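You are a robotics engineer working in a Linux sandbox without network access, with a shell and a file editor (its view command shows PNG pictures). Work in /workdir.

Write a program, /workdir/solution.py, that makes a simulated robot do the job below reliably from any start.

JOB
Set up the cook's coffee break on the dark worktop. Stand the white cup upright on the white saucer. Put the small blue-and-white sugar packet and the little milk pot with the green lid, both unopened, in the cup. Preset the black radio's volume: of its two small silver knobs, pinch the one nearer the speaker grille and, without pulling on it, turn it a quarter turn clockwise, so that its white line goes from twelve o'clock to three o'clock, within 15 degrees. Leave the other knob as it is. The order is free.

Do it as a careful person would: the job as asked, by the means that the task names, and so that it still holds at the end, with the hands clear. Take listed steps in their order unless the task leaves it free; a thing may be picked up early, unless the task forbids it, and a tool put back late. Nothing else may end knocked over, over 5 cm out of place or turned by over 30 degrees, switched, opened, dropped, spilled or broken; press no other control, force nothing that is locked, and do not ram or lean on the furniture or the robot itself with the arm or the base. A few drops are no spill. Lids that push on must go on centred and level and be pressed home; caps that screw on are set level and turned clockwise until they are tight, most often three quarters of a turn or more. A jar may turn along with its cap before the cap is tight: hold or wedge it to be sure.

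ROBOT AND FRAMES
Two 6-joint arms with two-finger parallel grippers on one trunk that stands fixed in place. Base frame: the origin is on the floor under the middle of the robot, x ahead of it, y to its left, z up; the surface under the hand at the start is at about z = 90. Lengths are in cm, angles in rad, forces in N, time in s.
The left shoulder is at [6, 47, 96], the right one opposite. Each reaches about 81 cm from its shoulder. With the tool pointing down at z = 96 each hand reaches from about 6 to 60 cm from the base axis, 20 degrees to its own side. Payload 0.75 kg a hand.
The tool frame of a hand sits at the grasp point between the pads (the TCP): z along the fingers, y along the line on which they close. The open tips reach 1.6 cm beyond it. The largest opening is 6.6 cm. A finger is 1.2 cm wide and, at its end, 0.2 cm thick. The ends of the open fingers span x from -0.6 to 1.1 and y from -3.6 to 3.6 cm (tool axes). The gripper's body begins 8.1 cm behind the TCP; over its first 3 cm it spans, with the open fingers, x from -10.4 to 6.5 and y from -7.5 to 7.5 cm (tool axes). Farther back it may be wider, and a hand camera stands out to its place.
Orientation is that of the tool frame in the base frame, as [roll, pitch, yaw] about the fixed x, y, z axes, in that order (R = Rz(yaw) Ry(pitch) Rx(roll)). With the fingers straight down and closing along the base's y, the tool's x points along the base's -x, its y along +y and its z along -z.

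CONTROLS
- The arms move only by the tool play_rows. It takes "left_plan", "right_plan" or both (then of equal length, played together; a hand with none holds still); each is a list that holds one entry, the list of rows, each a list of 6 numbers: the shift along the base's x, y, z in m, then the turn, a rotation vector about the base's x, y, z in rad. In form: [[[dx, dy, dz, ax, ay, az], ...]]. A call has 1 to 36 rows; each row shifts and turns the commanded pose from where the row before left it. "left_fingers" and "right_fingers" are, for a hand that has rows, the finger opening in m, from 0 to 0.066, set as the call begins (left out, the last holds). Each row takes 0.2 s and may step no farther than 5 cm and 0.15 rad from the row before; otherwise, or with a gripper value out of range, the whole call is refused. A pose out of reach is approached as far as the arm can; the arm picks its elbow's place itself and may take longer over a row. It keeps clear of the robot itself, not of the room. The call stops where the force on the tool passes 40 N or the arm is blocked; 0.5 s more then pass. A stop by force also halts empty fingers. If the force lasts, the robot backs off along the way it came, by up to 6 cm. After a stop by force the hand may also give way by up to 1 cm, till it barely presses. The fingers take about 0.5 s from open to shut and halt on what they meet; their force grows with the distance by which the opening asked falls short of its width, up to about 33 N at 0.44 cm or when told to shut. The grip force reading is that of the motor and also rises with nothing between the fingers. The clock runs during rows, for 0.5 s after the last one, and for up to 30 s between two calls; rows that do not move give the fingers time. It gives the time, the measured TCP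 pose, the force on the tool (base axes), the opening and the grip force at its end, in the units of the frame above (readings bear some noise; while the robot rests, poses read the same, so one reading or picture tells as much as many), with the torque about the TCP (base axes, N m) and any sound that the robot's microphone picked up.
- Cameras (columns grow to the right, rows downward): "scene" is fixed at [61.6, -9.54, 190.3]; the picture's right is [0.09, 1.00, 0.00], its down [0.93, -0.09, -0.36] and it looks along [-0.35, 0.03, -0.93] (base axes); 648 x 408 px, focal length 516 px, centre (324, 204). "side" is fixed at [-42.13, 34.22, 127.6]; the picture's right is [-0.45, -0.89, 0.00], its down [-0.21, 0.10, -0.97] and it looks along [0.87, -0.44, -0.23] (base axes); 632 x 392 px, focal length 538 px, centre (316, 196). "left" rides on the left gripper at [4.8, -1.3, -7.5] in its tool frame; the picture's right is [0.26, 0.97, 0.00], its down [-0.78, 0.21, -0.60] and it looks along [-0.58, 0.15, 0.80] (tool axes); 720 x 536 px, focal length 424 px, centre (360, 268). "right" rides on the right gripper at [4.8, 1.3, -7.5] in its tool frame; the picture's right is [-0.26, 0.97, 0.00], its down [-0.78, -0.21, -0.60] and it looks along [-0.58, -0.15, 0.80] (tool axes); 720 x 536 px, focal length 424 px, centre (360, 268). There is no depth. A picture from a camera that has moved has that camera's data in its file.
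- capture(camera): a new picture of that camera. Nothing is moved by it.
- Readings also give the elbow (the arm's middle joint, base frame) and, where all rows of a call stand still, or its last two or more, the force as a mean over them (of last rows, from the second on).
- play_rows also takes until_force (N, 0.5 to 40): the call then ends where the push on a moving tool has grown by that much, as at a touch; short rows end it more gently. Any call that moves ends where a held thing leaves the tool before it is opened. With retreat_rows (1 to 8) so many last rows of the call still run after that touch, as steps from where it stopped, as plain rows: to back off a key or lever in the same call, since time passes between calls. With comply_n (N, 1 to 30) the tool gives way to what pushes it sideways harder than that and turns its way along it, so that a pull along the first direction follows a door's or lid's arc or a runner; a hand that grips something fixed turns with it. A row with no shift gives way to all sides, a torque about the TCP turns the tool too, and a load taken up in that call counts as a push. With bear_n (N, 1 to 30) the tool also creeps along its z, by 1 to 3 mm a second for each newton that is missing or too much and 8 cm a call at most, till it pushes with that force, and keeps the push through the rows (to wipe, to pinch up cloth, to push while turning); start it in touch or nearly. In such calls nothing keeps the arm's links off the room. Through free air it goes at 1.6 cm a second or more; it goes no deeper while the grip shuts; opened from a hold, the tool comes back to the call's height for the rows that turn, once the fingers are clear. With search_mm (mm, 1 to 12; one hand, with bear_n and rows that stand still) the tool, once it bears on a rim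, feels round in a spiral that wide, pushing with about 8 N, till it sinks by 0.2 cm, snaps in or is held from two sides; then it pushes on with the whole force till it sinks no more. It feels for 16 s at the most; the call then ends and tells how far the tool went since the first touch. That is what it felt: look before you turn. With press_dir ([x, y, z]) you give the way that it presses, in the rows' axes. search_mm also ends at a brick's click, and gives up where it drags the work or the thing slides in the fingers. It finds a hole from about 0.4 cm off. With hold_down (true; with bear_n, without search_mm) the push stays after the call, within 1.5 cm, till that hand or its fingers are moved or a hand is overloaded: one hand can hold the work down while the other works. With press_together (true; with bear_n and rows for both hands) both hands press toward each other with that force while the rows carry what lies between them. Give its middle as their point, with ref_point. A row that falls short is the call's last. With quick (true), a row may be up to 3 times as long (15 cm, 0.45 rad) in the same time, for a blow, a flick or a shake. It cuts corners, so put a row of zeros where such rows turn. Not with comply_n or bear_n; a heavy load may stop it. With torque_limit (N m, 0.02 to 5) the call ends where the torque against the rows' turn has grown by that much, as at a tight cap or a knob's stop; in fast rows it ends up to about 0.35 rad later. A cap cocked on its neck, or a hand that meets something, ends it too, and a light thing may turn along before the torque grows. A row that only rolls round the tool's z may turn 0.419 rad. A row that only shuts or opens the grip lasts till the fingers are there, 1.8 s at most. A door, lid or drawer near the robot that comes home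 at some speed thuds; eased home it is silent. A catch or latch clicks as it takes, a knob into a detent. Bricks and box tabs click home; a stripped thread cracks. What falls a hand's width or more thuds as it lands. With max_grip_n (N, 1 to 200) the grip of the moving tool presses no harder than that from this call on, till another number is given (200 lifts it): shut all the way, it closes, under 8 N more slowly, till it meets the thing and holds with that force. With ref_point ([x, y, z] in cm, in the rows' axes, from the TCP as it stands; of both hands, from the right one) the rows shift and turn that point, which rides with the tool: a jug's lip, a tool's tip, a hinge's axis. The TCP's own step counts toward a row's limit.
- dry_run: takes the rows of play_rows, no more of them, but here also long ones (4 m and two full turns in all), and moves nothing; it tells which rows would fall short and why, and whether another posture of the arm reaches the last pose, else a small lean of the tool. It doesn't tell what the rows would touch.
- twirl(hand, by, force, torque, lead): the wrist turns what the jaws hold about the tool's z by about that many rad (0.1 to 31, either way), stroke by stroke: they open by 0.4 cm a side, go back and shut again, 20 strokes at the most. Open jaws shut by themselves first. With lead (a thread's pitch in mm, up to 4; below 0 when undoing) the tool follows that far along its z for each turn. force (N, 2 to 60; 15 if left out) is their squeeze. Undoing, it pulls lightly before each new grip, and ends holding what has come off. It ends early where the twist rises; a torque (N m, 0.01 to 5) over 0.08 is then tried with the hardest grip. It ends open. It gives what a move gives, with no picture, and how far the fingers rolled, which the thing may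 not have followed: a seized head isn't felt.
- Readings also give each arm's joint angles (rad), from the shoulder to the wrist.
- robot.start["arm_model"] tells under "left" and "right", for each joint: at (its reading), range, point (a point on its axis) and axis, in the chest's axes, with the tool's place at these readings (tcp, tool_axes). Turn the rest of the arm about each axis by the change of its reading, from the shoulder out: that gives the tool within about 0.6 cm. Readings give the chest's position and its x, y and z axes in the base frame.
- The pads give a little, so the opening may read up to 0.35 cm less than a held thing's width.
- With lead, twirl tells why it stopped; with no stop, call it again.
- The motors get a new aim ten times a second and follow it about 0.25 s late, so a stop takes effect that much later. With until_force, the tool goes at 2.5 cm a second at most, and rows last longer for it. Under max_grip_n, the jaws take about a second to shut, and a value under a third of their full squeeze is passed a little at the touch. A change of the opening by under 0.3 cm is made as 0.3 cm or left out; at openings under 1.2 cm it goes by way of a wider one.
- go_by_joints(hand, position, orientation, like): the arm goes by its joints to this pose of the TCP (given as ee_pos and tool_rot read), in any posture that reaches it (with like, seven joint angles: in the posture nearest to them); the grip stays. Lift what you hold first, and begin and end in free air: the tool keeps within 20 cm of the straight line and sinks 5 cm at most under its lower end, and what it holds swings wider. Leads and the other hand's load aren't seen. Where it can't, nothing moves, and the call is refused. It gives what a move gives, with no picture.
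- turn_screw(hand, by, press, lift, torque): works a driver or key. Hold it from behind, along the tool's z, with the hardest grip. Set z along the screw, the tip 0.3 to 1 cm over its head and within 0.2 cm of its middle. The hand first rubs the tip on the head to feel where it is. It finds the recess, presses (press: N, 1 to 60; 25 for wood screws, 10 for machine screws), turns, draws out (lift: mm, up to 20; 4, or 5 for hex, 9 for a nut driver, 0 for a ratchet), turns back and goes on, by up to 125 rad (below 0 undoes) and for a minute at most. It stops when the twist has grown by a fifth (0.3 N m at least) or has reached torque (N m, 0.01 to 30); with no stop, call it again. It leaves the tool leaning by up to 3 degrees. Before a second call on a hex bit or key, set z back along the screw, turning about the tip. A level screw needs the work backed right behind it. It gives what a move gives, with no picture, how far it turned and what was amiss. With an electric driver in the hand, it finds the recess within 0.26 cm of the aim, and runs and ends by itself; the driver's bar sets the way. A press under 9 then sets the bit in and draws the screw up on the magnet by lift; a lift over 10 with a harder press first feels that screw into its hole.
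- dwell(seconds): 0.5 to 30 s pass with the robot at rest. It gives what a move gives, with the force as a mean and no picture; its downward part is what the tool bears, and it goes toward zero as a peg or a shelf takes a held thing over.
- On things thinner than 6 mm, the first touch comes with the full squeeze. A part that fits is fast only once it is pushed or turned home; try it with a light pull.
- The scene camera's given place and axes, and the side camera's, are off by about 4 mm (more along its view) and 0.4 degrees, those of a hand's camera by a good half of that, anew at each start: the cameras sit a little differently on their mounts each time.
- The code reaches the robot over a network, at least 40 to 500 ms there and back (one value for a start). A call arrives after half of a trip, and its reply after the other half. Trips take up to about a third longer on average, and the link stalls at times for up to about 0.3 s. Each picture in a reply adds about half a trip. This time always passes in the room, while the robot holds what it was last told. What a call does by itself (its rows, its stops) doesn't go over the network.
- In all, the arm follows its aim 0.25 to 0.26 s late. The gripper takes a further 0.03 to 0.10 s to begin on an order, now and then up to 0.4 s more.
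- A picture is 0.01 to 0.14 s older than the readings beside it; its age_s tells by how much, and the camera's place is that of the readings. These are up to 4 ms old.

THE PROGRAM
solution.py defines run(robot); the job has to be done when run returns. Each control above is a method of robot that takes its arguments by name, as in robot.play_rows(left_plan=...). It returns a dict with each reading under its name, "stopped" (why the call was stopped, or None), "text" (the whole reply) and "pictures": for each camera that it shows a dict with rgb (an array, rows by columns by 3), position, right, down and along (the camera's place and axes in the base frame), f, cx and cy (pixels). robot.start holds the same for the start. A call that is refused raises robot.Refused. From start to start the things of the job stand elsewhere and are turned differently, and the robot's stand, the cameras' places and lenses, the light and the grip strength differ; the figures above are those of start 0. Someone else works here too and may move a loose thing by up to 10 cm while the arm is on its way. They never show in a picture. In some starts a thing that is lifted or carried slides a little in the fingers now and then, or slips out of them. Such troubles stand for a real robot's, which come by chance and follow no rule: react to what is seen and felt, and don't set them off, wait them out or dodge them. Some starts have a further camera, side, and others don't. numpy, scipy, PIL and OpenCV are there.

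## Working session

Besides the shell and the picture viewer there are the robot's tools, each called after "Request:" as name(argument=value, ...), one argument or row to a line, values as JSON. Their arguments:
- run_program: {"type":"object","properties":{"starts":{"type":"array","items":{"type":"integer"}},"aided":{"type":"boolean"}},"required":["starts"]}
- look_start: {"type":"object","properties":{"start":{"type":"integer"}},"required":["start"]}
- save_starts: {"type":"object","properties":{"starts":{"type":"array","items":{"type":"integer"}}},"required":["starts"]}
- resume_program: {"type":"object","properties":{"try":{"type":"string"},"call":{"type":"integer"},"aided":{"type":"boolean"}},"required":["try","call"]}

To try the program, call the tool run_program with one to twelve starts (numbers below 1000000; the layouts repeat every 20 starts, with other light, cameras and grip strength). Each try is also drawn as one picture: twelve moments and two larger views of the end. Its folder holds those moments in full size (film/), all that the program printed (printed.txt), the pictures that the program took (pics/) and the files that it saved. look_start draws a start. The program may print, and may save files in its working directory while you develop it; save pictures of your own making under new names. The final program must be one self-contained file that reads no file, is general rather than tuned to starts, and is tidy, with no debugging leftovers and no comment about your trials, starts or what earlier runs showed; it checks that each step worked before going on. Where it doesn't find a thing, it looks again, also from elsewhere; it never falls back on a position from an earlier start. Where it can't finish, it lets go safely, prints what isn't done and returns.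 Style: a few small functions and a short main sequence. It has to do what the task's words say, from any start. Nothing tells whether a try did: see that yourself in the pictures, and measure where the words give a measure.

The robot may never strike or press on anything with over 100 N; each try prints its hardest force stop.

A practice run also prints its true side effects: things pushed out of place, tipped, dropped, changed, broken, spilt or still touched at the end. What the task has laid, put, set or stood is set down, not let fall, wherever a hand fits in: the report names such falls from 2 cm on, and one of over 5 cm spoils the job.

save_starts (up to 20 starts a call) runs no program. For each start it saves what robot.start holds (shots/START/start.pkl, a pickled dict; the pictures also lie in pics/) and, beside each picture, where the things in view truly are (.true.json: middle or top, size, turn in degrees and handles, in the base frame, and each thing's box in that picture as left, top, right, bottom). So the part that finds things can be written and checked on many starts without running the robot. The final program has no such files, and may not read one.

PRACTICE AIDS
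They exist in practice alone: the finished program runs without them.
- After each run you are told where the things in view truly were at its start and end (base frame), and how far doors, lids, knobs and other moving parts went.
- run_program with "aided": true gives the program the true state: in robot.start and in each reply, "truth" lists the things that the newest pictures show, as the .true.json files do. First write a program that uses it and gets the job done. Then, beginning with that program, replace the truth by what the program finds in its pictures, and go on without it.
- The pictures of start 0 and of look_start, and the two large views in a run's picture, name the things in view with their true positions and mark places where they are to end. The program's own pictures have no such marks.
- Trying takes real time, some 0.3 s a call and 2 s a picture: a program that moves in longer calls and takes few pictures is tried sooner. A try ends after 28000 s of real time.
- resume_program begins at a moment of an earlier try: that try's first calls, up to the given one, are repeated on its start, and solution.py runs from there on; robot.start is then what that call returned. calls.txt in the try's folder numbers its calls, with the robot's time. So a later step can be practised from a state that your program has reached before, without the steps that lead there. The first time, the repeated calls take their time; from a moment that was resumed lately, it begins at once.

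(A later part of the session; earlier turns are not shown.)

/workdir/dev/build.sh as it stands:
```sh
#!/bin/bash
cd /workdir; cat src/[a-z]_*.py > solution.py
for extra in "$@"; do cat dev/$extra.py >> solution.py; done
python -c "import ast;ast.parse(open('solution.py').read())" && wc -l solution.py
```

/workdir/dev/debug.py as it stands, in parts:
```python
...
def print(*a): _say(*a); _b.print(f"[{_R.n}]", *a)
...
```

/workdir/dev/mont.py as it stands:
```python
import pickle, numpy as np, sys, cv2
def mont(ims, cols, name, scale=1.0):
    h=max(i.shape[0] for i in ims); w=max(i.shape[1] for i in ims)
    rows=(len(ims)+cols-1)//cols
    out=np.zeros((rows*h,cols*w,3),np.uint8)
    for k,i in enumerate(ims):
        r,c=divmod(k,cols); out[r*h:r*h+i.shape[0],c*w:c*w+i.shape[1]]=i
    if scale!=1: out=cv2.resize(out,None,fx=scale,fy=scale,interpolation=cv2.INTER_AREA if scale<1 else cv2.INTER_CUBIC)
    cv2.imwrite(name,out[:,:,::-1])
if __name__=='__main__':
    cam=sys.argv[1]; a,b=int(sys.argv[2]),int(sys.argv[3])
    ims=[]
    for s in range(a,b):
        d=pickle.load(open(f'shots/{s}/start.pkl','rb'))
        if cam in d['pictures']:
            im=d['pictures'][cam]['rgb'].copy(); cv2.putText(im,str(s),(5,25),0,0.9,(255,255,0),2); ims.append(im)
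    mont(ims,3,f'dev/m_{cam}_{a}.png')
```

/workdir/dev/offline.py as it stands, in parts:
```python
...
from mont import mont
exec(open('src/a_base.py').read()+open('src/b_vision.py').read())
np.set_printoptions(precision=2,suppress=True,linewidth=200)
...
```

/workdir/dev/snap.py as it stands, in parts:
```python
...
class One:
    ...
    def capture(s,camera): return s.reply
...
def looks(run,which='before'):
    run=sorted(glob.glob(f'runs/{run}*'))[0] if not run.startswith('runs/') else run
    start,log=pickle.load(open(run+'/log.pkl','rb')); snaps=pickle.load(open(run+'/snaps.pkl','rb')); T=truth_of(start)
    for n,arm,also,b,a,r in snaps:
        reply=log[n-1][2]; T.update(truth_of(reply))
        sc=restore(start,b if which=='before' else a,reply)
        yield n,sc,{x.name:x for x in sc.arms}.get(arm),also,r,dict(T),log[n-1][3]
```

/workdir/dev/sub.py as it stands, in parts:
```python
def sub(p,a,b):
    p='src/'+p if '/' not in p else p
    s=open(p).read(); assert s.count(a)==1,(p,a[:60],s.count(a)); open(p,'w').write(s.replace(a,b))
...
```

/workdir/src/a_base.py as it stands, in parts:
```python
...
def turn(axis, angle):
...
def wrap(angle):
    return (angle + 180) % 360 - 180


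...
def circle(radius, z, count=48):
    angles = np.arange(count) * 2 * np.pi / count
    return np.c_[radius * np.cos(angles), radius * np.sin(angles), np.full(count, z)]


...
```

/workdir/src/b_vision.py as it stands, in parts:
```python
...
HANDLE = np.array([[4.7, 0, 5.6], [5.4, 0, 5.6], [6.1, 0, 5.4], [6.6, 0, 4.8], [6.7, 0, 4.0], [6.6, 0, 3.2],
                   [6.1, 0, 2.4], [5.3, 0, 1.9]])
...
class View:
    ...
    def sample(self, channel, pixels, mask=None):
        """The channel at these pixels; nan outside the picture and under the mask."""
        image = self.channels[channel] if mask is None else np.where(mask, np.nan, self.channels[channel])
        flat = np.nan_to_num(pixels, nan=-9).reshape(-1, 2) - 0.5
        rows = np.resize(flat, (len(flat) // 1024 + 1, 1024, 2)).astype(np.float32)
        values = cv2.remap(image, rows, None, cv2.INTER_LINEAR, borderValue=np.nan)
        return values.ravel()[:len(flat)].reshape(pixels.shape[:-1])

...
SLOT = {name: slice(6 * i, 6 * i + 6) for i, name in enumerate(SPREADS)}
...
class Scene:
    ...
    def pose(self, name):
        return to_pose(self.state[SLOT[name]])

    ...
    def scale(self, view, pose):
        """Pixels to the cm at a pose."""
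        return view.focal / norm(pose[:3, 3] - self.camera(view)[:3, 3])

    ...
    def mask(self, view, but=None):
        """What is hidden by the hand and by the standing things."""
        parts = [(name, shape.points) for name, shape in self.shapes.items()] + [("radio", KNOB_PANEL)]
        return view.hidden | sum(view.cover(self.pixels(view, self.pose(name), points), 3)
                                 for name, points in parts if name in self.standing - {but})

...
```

```bash
cd /workdir; sed -n '/^\[7[0-9] /,/^\[12[0-2] /p' runs/019_start49/detail.txt | cut -c1-190; echo; echo ------; sed -n '/^\[7[0-9] /,/^\[13[0-2] /p' runs/019_start48/detail.txt | cut -c1-190
```

```text
[70 214s] glide drop_in_cup: right off [-0.15  0.03 -0.19] at [ 47.4 -15.3  98.8]
[72 221s] look watch: right cup[ 37.8  -3.1 162.2]
[74 226s] glide drop_in_cup: right off [ 0.15 -0.03 -0.1 ] at [37.8 -3.1 99.5]
[75 226s] look watch: right cup[ 37.8  -3.1 162.2]
[76 230s] glide drop_in_cup: right off [-0.07  0.09  0.27] at [38.1 -2.6 95. ]
[77 232s] grip release: right 2.8 -> 2.75
[78 235s] glide release: right off [-0.19  0.01  0.02] at [ 37.4  -3.3 102. ]
[79 236s] grip release: right 6.6 -> 6.56
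[80 236s] look transfer: right cup[ 37.8  -3.1 162.2]
[80 236s] shows_in_cup put_in_cup: ('sugar', np.True_)
[82 240s] look watch: right cup[ 37.8  -3.1 254.2] mil[ 37.5 -14.2   6.6]
[83 242s] grip take: right 5.4 -> 5.36
[84 245s] glide take: right off [ 0.09 -0.1   0.1 ] at [ 37.6 -13.9  95.8]
[85 245s] look watch: right cup[ 37.8  -3.1 254.2] mil[ 37.5 -14.2   6.6]
[86 249s] glide settle: right off [-0.04  0.05  0.01] at [ 37.6 -13.9  92.3]
[87 252s] grip take: right 0.0 -> 3.23
[87 252s] take transfer: ('right', 'milk', 0)
[88 255s] glide drop_in_cup: right off [-0.05  0.04 -0.27] at [ 37.5 -14.   99.1]
[91 263s] glide transfer: right off [0.09 0.04 0.19] at [ 37.5 -13.9  92.1]
[92 264s] grip release: right 5.2 -> 5.25
[93 268s] glide release: right off [-0.12 -0.01 -0.1 ] at [ 37.6 -13.9  99.2]
[94 269s] grip release: right 6.6 -> 6.59
[94 269s] Looking again, since a pose is out of the right arm's reach
[96 274s] look survey: scene sau[ 37.8 -35.6   8.1] cup[ 37.7  -3.1 526.2] mil[ 37.5 -14.    5.1] radio:GONE
[98 291s] look look_at: left cup[ 37.8  -3.1 525.7] mil[ 37.5 -14.    6.9] rad[59.4 -9.9  0.4]
[100 299s] look look_at: left sau[ 37.9 -35.5   8.2] mil[ 37.5 -14.1   5.9] rad[ 59.4 -10.    0.2]
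[102 305s] look look_at: left sau[ 37.9 -35.6   8. ] cup[ 37.8  -3.1 526.1] mil[ 37.5 -14.1   6.1]
[105 322s] look look_at: right sau[ 37.9 -35.6   8. ] cup[ 37.7  -3.1 526.5] mil[ 37.4 -14.1   5.8] rad[ 59.4 -10.1   0.2]
[107 328s] look look_at: right sau[ 37.9 -35.6   8.2] cup[ 37.7  -3.1 526.5] mil[ 37.4 -14.1   5.9] rad[ 59.4 -10.1   0.1]
[109 335s] look look_at: right sau[ 37.9 -35.6   8.4] cup[ 37.8  -3.1 526.6] mil[ 37.5 -14.1   6.4] rad[ 59.4 -10.    0.1]
[111 342s] look watch: right cup[ 37.8  -3.1 526.7] mil[ 37.4 -14.1   6.3]
[112 344s] grip take: right 5.4 -> 5.41
[113 347s] glide take: right off [0.17 0.1  0.13] at [ 37.6 -13.8  95.8]
[114 347s] look watch: right cup[ 37.8  -3.1 526.8] mil[ 37.4 -14.1   6.3]
[115 350s] glide settle: right off [0.18 0.09 0.11] at [ 37.6 -13.8  92.3]
[116 352s] glide settle: right off [-0.04 -0.05 -0.25] at [ 37.6 -13.8  92.3]
[117 354s] glide settle: right off [-0.06 -0.05 -0.07] at [ 37.6 -13.8  92.3]
[118 357s] grip take: right 0.0 -> 3.41
[118 357s] take transfer: ('right', 'milk', 0)
[119 364s] STOPPED INJECTED slip of milk at row 2 of 12 in ['play', 'follow', 'glide', 'drop_in_cup', 'transfer']
[120 366s] Looking again, since what the hand held has slipped out

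------
[70 189s] grip take: right 0.0 -> 3.24
[70 189s] take transfer: ('right', 'milk', 0)
[71 192s] glide drop_in_cup: right off [ 0.03  0.   -0.18] at [ 33.5 -10.1  99. ]
[72 200s] STOPPED INJECTED slip of milk at row 5 of 11 in ['play', 'follow', 'travel', 'drop_in_cup', 'transfer']
[73 201s] Looking again, since what the hand held has slipped out
[74 203s] grip release: right 1.0 -> 1.01
[75 206s] glide release: right off [-0.02  0.09 -0.71] at [ 37.6  -4.7 111. ]
[76 208s] grip release: right 6.6 -> 6.55
[78 213s] look survey: scene sau[ 39.3 -35.5  22.2] cup[ 39.8  -1.6 887.7] rad[55.3 -9.9 -0. ]
[80 226s] look look_at: left sau[ 39.3 -35.5  22.1] cup[ 39.8  -1.6 891. ] rad[ 55.4 -10.   -0.1]
[82 231s] look look_at: left sau[ 39.3 -35.5  22. ] rad[ 55.4 -10.   -0.1]
[84 237s] look look_at: left sau[ 39.3 -35.5  22. ]
[87 253s] look look_at: right sau[ 39.3 -35.5  22. ] cup[ 39.8  -1.6 890.8] rad[ 55.3 -10.   -0.1]
[89 258s] look look_at: right cup[ 39.8  -1.7 890.8] rad[ 55.3 -10.   -0.2]
[91 266s] look look_at: right sau[ 39.4 -35.6  22.2] cup[ 39.8  -1.7 891. ] rad[ 55.3 -10.1  -0.1]
[93 272s] look look_at: right sau[ 39.3 -35.6  20.5] cup[ 39.8  -1.7 890.7] mil[37.  -6.9 -6. ] rad[ 55.3 -10.1  -0.1]
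[95 277s] look look_at: right cup[ 39.8  -1.7 890.2] mil[37.  -6.9 -4.6] rad[ 55.3 -10.1  -0.1]
[97 282s] look look_at: right sau[ 39.3 -35.6  21.6]
[99 287s] look watch: right cup[ 39.8  -1.8 893.4] mil[37.  -6.9 -3.6]
[100 289s] grip take: right 5.4 -> 5.34
[101 292s] glide take: right off [0.04 0.06 0.07] at [36.5 -8.1 95.6]
[102 292s] look watch: right cup[ 39.8  -1.8 893. ] mil[37.  -6.9 -3.4]
[103 295s] glide settle: right off [-0.02  0.07  0.01] at [37.  -7.  92.3]
[104 298s] grip take: right 0.0 -> 2.89
[104 298s] take transfer: ('right', 'milk', 21)
[105 301s] glide drop_in_cup: right off [ 0.04  0.03 -0.25] at [35.9 -9.1 98.7]
[107 306s] look watch: right cup[ 39.8  -1.8 893.1]
[109 310s] glide drop_in_cup: right off [-0.01  0.03  0.07] at [ 39.5  -2.2 100.5]
[110 310s] look watch: right cup[ 39.8  -1.8 893.1]
[111 314s] glide drop_in_cup: right off [-0.09  0.09  0.07] at [40.3 -1.2 96.2]
[112 315s] grip release: right 3.5 -> 3.47
[113 318s] glide release: right off [-0.06  0.05 -0.52] at [ 39.   -2.7 102.9]
[114 319s] grip release: right 6.6 -> 6.55
[115 319s] look transfer: right cup[ 39.8  -1.8 893.4]
[115 319s] shows_in_cup put_in_cup: ('milk', np.False_)
[115 319s] Looking again, since the milk does not show in the cup
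[117 325s] look survey: scene sau[ 39.3 -35.6  21.4] cup[  39.8   -1.8 1249.4] rad[ 55.3 -10.1  -0. ]
[119 339s] look look_at: left sau[ 39.3 -35.6  21.3] cup[  39.8   -1.8 1249.4] rad[ 55.3 -10.2  -0.1]
[121 344s] look look_at: left sau[ 39.3 -35.7  21.1]
[123 349s] look look_at: left sau[ 39.3 -35.7  21. ]
[126 366s] look look_at: right sau[ 39.3 -35.7  20.9] cup[  39.8   -1.8 1249. ] rad[ 55.3 -10.2  -0.1]
[128 371s] look look_at: right sau[ 39.3 -35.7  20.9] cup[  39.8   -1.8 1249.2] rad[ 55.3 -10.2  -0.1]
[130 378s] look look_at: right sau[ 39.3 -35.7  21. ] cup[  39.8   -1.8 1253.8] rad[ 55.3 -10.1  -0.1]
```

```bash
cd /workdir; cat dev/calls.py; cat dev/pics.py; cat dev/show.py; cat dev/snap.py; cat dev/sub.py
```

```text
import pickle,sys,glob,numpy as np
np.set_printoptions(precision=1,suppress=True,linewidth=200)
run=sorted(glob.glob(f'runs/{sys.argv[1]}*'))[0]; start,log=pickle.load(open(run+'/log.pkl','rb')); a,b=int(sys.argv[2]),int(sys.argv[3]); want=sys.argv[4:] 
for i,(n,kw,r,st) in enumerate(log,1):
    if not a<=i<=b: continue
    t=' '.join(f"{x['name'][:6]}{x['centre']}{x.get('yaw',0):.0f}/{x.get('tilt')}" for x in r.get('truth',[]) if 'cupboard' not in x['name'] and any(w in x['name'] for w in want))
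    if n=='capture': print(i,'cap',kw['camera'],t); continue
    h='left' if 'left_plan' in kw else 'right'
    print(i,h[0],'/'.join(s for s in st[1:4] if s!='follow')[:26],len(kw[h+'_plan'][0]),np.array(r[h+'_ee_pos']),'F',np.array(r[h+'_contact_force']),'q',np.degrees(r[h+'_joint angles'])[[1,3,5]].round(),'w',r[h+'_grip_width'],'STOP' if r['stopped'] else '')
import sys,pickle,glob; sys.path.insert(0,'dev')
from mont import *
run=sorted(glob.glob(f'runs/{sys.argv[1]}*'))[0]; start,log=pickle.load(open(run+'/log.pkl','rb'))
a,b=int(sys.argv[2]),int(sys.argv[3]); scale=float(sys.argv[4]) if len(sys.argv)>4 else .5
ims=[]
for i,(n,kw,r,st) in enumerate(log,1):
    if n=='capture' and a<=i<=b:
        im=r['pictures'][kw['camera']]['rgb'].copy(); cv2.putText(im,f'{i} '+'/'.join(s for s in st[:4] if s not in('capture','look','_look2','run')),(5,25),0,0.8,(255,255,0),2); ims.append(im)
mont(ims,min(len(ims),int(2.01/scale)),'dev/a.png',scale)
"""dev/show.py RUN:n ... -> dev/a.png with masks and outlines at these looks"""
import sys; sys.path.insert(0,'dev')
from snap import *
from mont import mont
ims=[]
for spec in sys.argv[2:]:
    run,ns=spec.split(':'); ns=[int(x) for x in ns.split(',')]
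    for n,sc,arm,also,r,T,st in looks(run,'after'):
        if n not in ns: continue
        view=sc.capture(arm); im=sc.robot.reply['pictures'][arm.name if arm else 'scene']['rgb'].copy()
        cs,_=cv2.findContours(view.hidden,cv2.RETR_LIST,cv2.CHAIN_APPROX_NONE); cv2.drawContours(im,cs,-1,(255,0,0),1)
        for name in sc.standing:
            px=sc.pixels(view,sc.pose(name),SHAPES[name].points)
            for p in px[np.isfinite(px).all(1)]: cv2.circle(im,tuple(np.clip(p,-999,1999).astype(int)),1,(0,255,255),-1)
            if name=='saucer': print(run,n,name,sc.match(view,SHAPES[name],sc.pose(name)[None],sc.mask(view,but=name)))
        cv2.putText(im,f'{run[4:]} {n}',(5,25),0,0.8,(255,255,0),2); ims.append(cv2.copyMakeBorder(im,0,max(0,560-im.shape[0]),0,max(0,740-im.shape[1]),0)[:560,:740])
sc_=float(sys.argv[1]); mont(ims,min(len(ims),int(2.01/sc_)),'dev/a.png',sc_)
"""Rebuild the Scene at any logged look of a debug run."""
import pickle,glob,sys,time,copy,numpy as np
np.set_printoptions(precision=2,suppress=True,linewidth=200)
exec(''.join(open(f).read() for f in sorted(glob.glob('src/[a-z]_*.py'))))
NAMES={'coffee cup':'cup','saucer by the waffle iron':'saucer','sugar cube pack':'sugar','milk portion':'milk','radio':'radio'}
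class One:
    def __init__(s,start): s.start=start; s.reply=None
    def capture(s,camera): return s.reply
def restore(start,snap,reply):
    sc=Scene.__new__(Scene); sc.robot=One(start); sc.robot.reply=reply; sc.surveyed=True; sc.shapes=dict(snap.get('shapes',{}) and {k:(FALLEN.get(k,[])+[SHAPES[k]])[v] for k,v in snap['shapes'].items()} or SHAPES); sc.sightings=dict.fromkeys(SHAPES,0)
    sc.state,sc.cov,sc.standing,sc.in_cup=snap['state'].copy(),snap['cov'].copy(),set(snap['standing']),set(snap['in_cup'])
    sc.arms=[]
    for d in snap['arms']:
        a=Arm.__new__(Arm); a.__dict__.update(copy.deepcopy(d)); a.robot=sc.robot; sc.arms.append(a)
    return sc
def truth_of(reply):
    T={}
    for t in reply.get('truth',[]):
        n=NAMES.get(t['name'])
        if n:
            c=np.array(t['centre']); y=t.get('yaw',0)
            if n=='cup': c[:2]-=1.59*np.array([np.cos(np.radians(y)),np.sin(np.radians(y))])
            if n=='radio': c[0]-=4.3; y+=90
            T[n]=np.r_[c[:2],t['foot_top_z'][0],y,t.get('tilt',0)]
    return T
def looks(run,which='before'):
    run=sorted(glob.glob(f'runs/{run}*'))[0] if not run.startswith('runs/') else run
    start,log=pickle.load(open(run+'/log.pkl','rb')); snaps=pickle.load(open(run+'/snaps.pkl','rb')); T=truth_of(start)
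    for n,arm,also,b,a,r in snaps:
        reply=log[n-1][2]; T.update(truth_of(reply))
        sc=restore(start,b if which=='before' else a,reply)
        yield n,sc,{x.name:x for x in sc.arms}.get(arm),also,r,dict(T),log[n-1][3]
def sub(p,a,b):
    p='src/'+p if '/' not in p else p
    s=open(p).read(); assert s.count(a)==1,(p,a[:60],s.count(a)); open(p,'w').write(s.replace(a,b))
def between(p,a,b,new):
    """replace from the start of a up to (not including) b"""
    p='src/'+p if '/' not in p else p
    s=open(p).read(); assert s.count(a)==1,(p,a,s.count(a)); i=s.index(a); j=s.index(b,i+1) if b else len(s); open(p,'w').write(s[:i]+new+s[j:])
```

```bash
cd /workdir; python dev/pics.py 019_start49 80 85 0.66
```

```text
(no output)
```

View /workdir/dev/a.png

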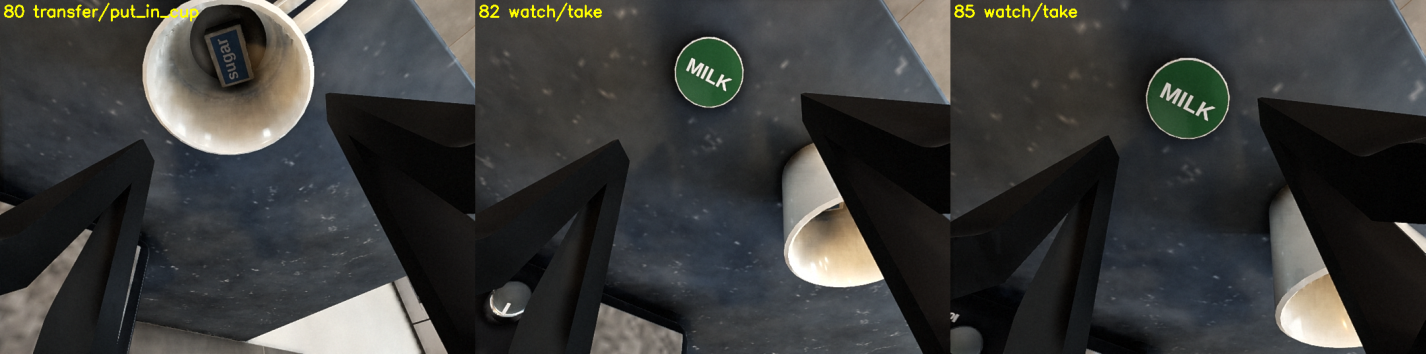

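```bash
cd /workdir; cat > dev/handles.py <<'EOF'
import sys; sys.path.insert(0,'dev')
from snap import *
def scores(self, view, mask):
    turns = np.arange(0, 360, 4)
    pixels = self.pixels(view, self.pose("cup") @ turn("z", turns), HANDLE)
    beside = 0.9 * self.scale(view, self.pose("cup")) * circle(1, 0, 8)[:, :2]
    around = view.sample("light", pixels[:, :, None] + beside).reshape(len(turns), len(HANDLE), 2, 4)
    light, ground = view.sample("light", pixels, mask), around.max(2).min(2)
    return turns, np.nansum(np.tanh((light - ground) / (light + ground + 20) / 0.2) - 0.4, axis=1), np.isfinite(light).sum(1), np.nanmean(light,1)
rows=[]
import warnings; warnings.simplefilter('ignore')
for run in sorted(glob.glob('runs/015*')+glob.glob('runs/019*')):
    for n,sc,arm,also,r,T,st in looks(run,'after'):
        if not r.get('cup') or 'cup' not in T: continue
        view=sc.capture(arm); t,s,vis,li=scores(sc,view,sc.mask(view))
        k=s.argmax(); err=wrap(sc.state[SLOT['cup']][5]+t[k]-T['cup'][3])
        kt=abs(wrap(sc.state[SLOT['cup']][5]+t-T['cup'][3])).argmin()
        rows.append((s[k],err,arm is None))
        if s[k]>0.7 and abs(err)>14: print(run[5:],n,arm.name if arm else 'scene','score %.2f err %.0f vis %d light %.0f | true score %.2f vis %d'%(s[k],err,vis[k],li[k],s[kt],vis[kt]))
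rows=np.array(rows)
for sc_ in (0,1):
    R=rows[rows[:,2]==sc_]
    for lo,hi in ((-9,.7),(.7,1.2),(1.2,1.7),(1.7,2.2),(2.2,3),(3,9)):
        m=(R[:,0]>lo)&(R[:,0]<=hi); print('scene' if sc_ else 'hand',lo,hi,m.sum(),'wrong',(abs(R[m,1])>14).sum())
EOF
time python dev/handles.py
```

```text
019_start49 82 right score 1.47 err 89 vis 5 light 61 | true score 0.00 vis 0
hand -9 0.7 198 wrong 26
hand 0.7 1.2 42 wrong 0
hand 1.2 1.7 19 wrong 1
hand 1.7 2.2 20 wrong 0
hand 2.2 3 39 wrong 0
hand 3 9 51 wrong 0
scene -9 0.7 0 wrong 0
scene 0.7 1.2 1 wrong 0
scene 1.2 1.7 2 wrong 0
scene 1.7 2.2 7 wrong 0
scene 2.2 3 13 wrong 0
scene 3 9 11 wrong 0
real	0m6.259s
user	0m4.722s
sys	0m1.033s
```

```bash
cd /workdir; sed -i 's/pixels\[:, :, None\] + beside).reshape/pixels[:, :, None] + beside, view.hidden).reshape/; s/around.max(2).min(2)/np.fmin.reduce(around.max(2), axis=2)/' dev/handles.py; python dev/handles.py
```

```text
hand -9 0.7 212 wrong 30
hand 0.7 1.2 37 wrong 0
hand 1.2 1.7 17 wrong 0
hand 1.7 2.2 16 wrong 0
hand 2.2 3 37 wrong 0
hand 3 9 50 wrong 0
scene -9 0.7 0 wrong 0
scene 0.7 1.2 1 wrong 0
scene 1.2 1.7 2 wrong 0
scene 1.7 2.2 7 wrong 0
scene 2.2 3 13 wrong 0
scene 3 9 11 wrong 0
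```

```bash
cd /workdir; python - <<'EOF'
import sys; sys.path.insert(0,'dev')
from sub import *
sub('b_vision.py','''        around = view.sample("light", pixels[:, :, None] + beside).reshape(len(turns), len(HANDLE), 2, 4)
        light, ground = view.sample("light", pixels, mask), around.max(2).min(2)
''','''        around = view.sample("light", pixels[:, :, None] + beside, view.hidden).reshape(len(turns), -1, 2, 4)
        light, ground = view.sample("light", pixels, mask), np.fmin.reduce(around.max(2), axis=2)
''')
EOF
dev/build.sh debug; sed -n 72,96p src/b_vision.py
```

```text
1192 solution.py

    def project(self, camera, points):
        local = apply(inv(camera), points)
        depth = np.where(local[..., 2:] > 0.5, local[..., 2:], np.nan)
        return self.centre + self.focal * local[..., :2] / depth

    def sample(self, channel, pixels, mask=None):
        """The channel at these pixels; nan outside the picture and under the mask."""
        image = self.channels[channel] if mask is None else np.where(mask, np.nan, self.channels[channel])
        flat = np.nan_to_num(pixels, nan=-9).reshape(-1, 2) - 0.5
        rows = np.resize(flat, (len(flat) // 1024 + 1, 1024, 2)).astype(np.float32)
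        values = cv2.remap(image, rows, None, cv2.INTER_LINEAR, borderValue=np.nan)
        return values.ravel()[:len(flat)].reshape(pixels.shape[:-1])

    def cover(self, pixels, grow):
        """A mask of the convex hull of these pixels, grown by so many."""
        mask = np.zeros_like(self.hidden)
        pixels = pixels[np.isfinite(pixels).all(1)]
        if len(pixels):
            hull = cv2.convexHull(np.clip(pixels, -9000, 9000).astype(np.int32))
            cv2.fillConvexPoly(mask, hull, 1)
            cv2.polylines(mask, [hull], True, 1, 2 * grow + 1)
        return mask
```

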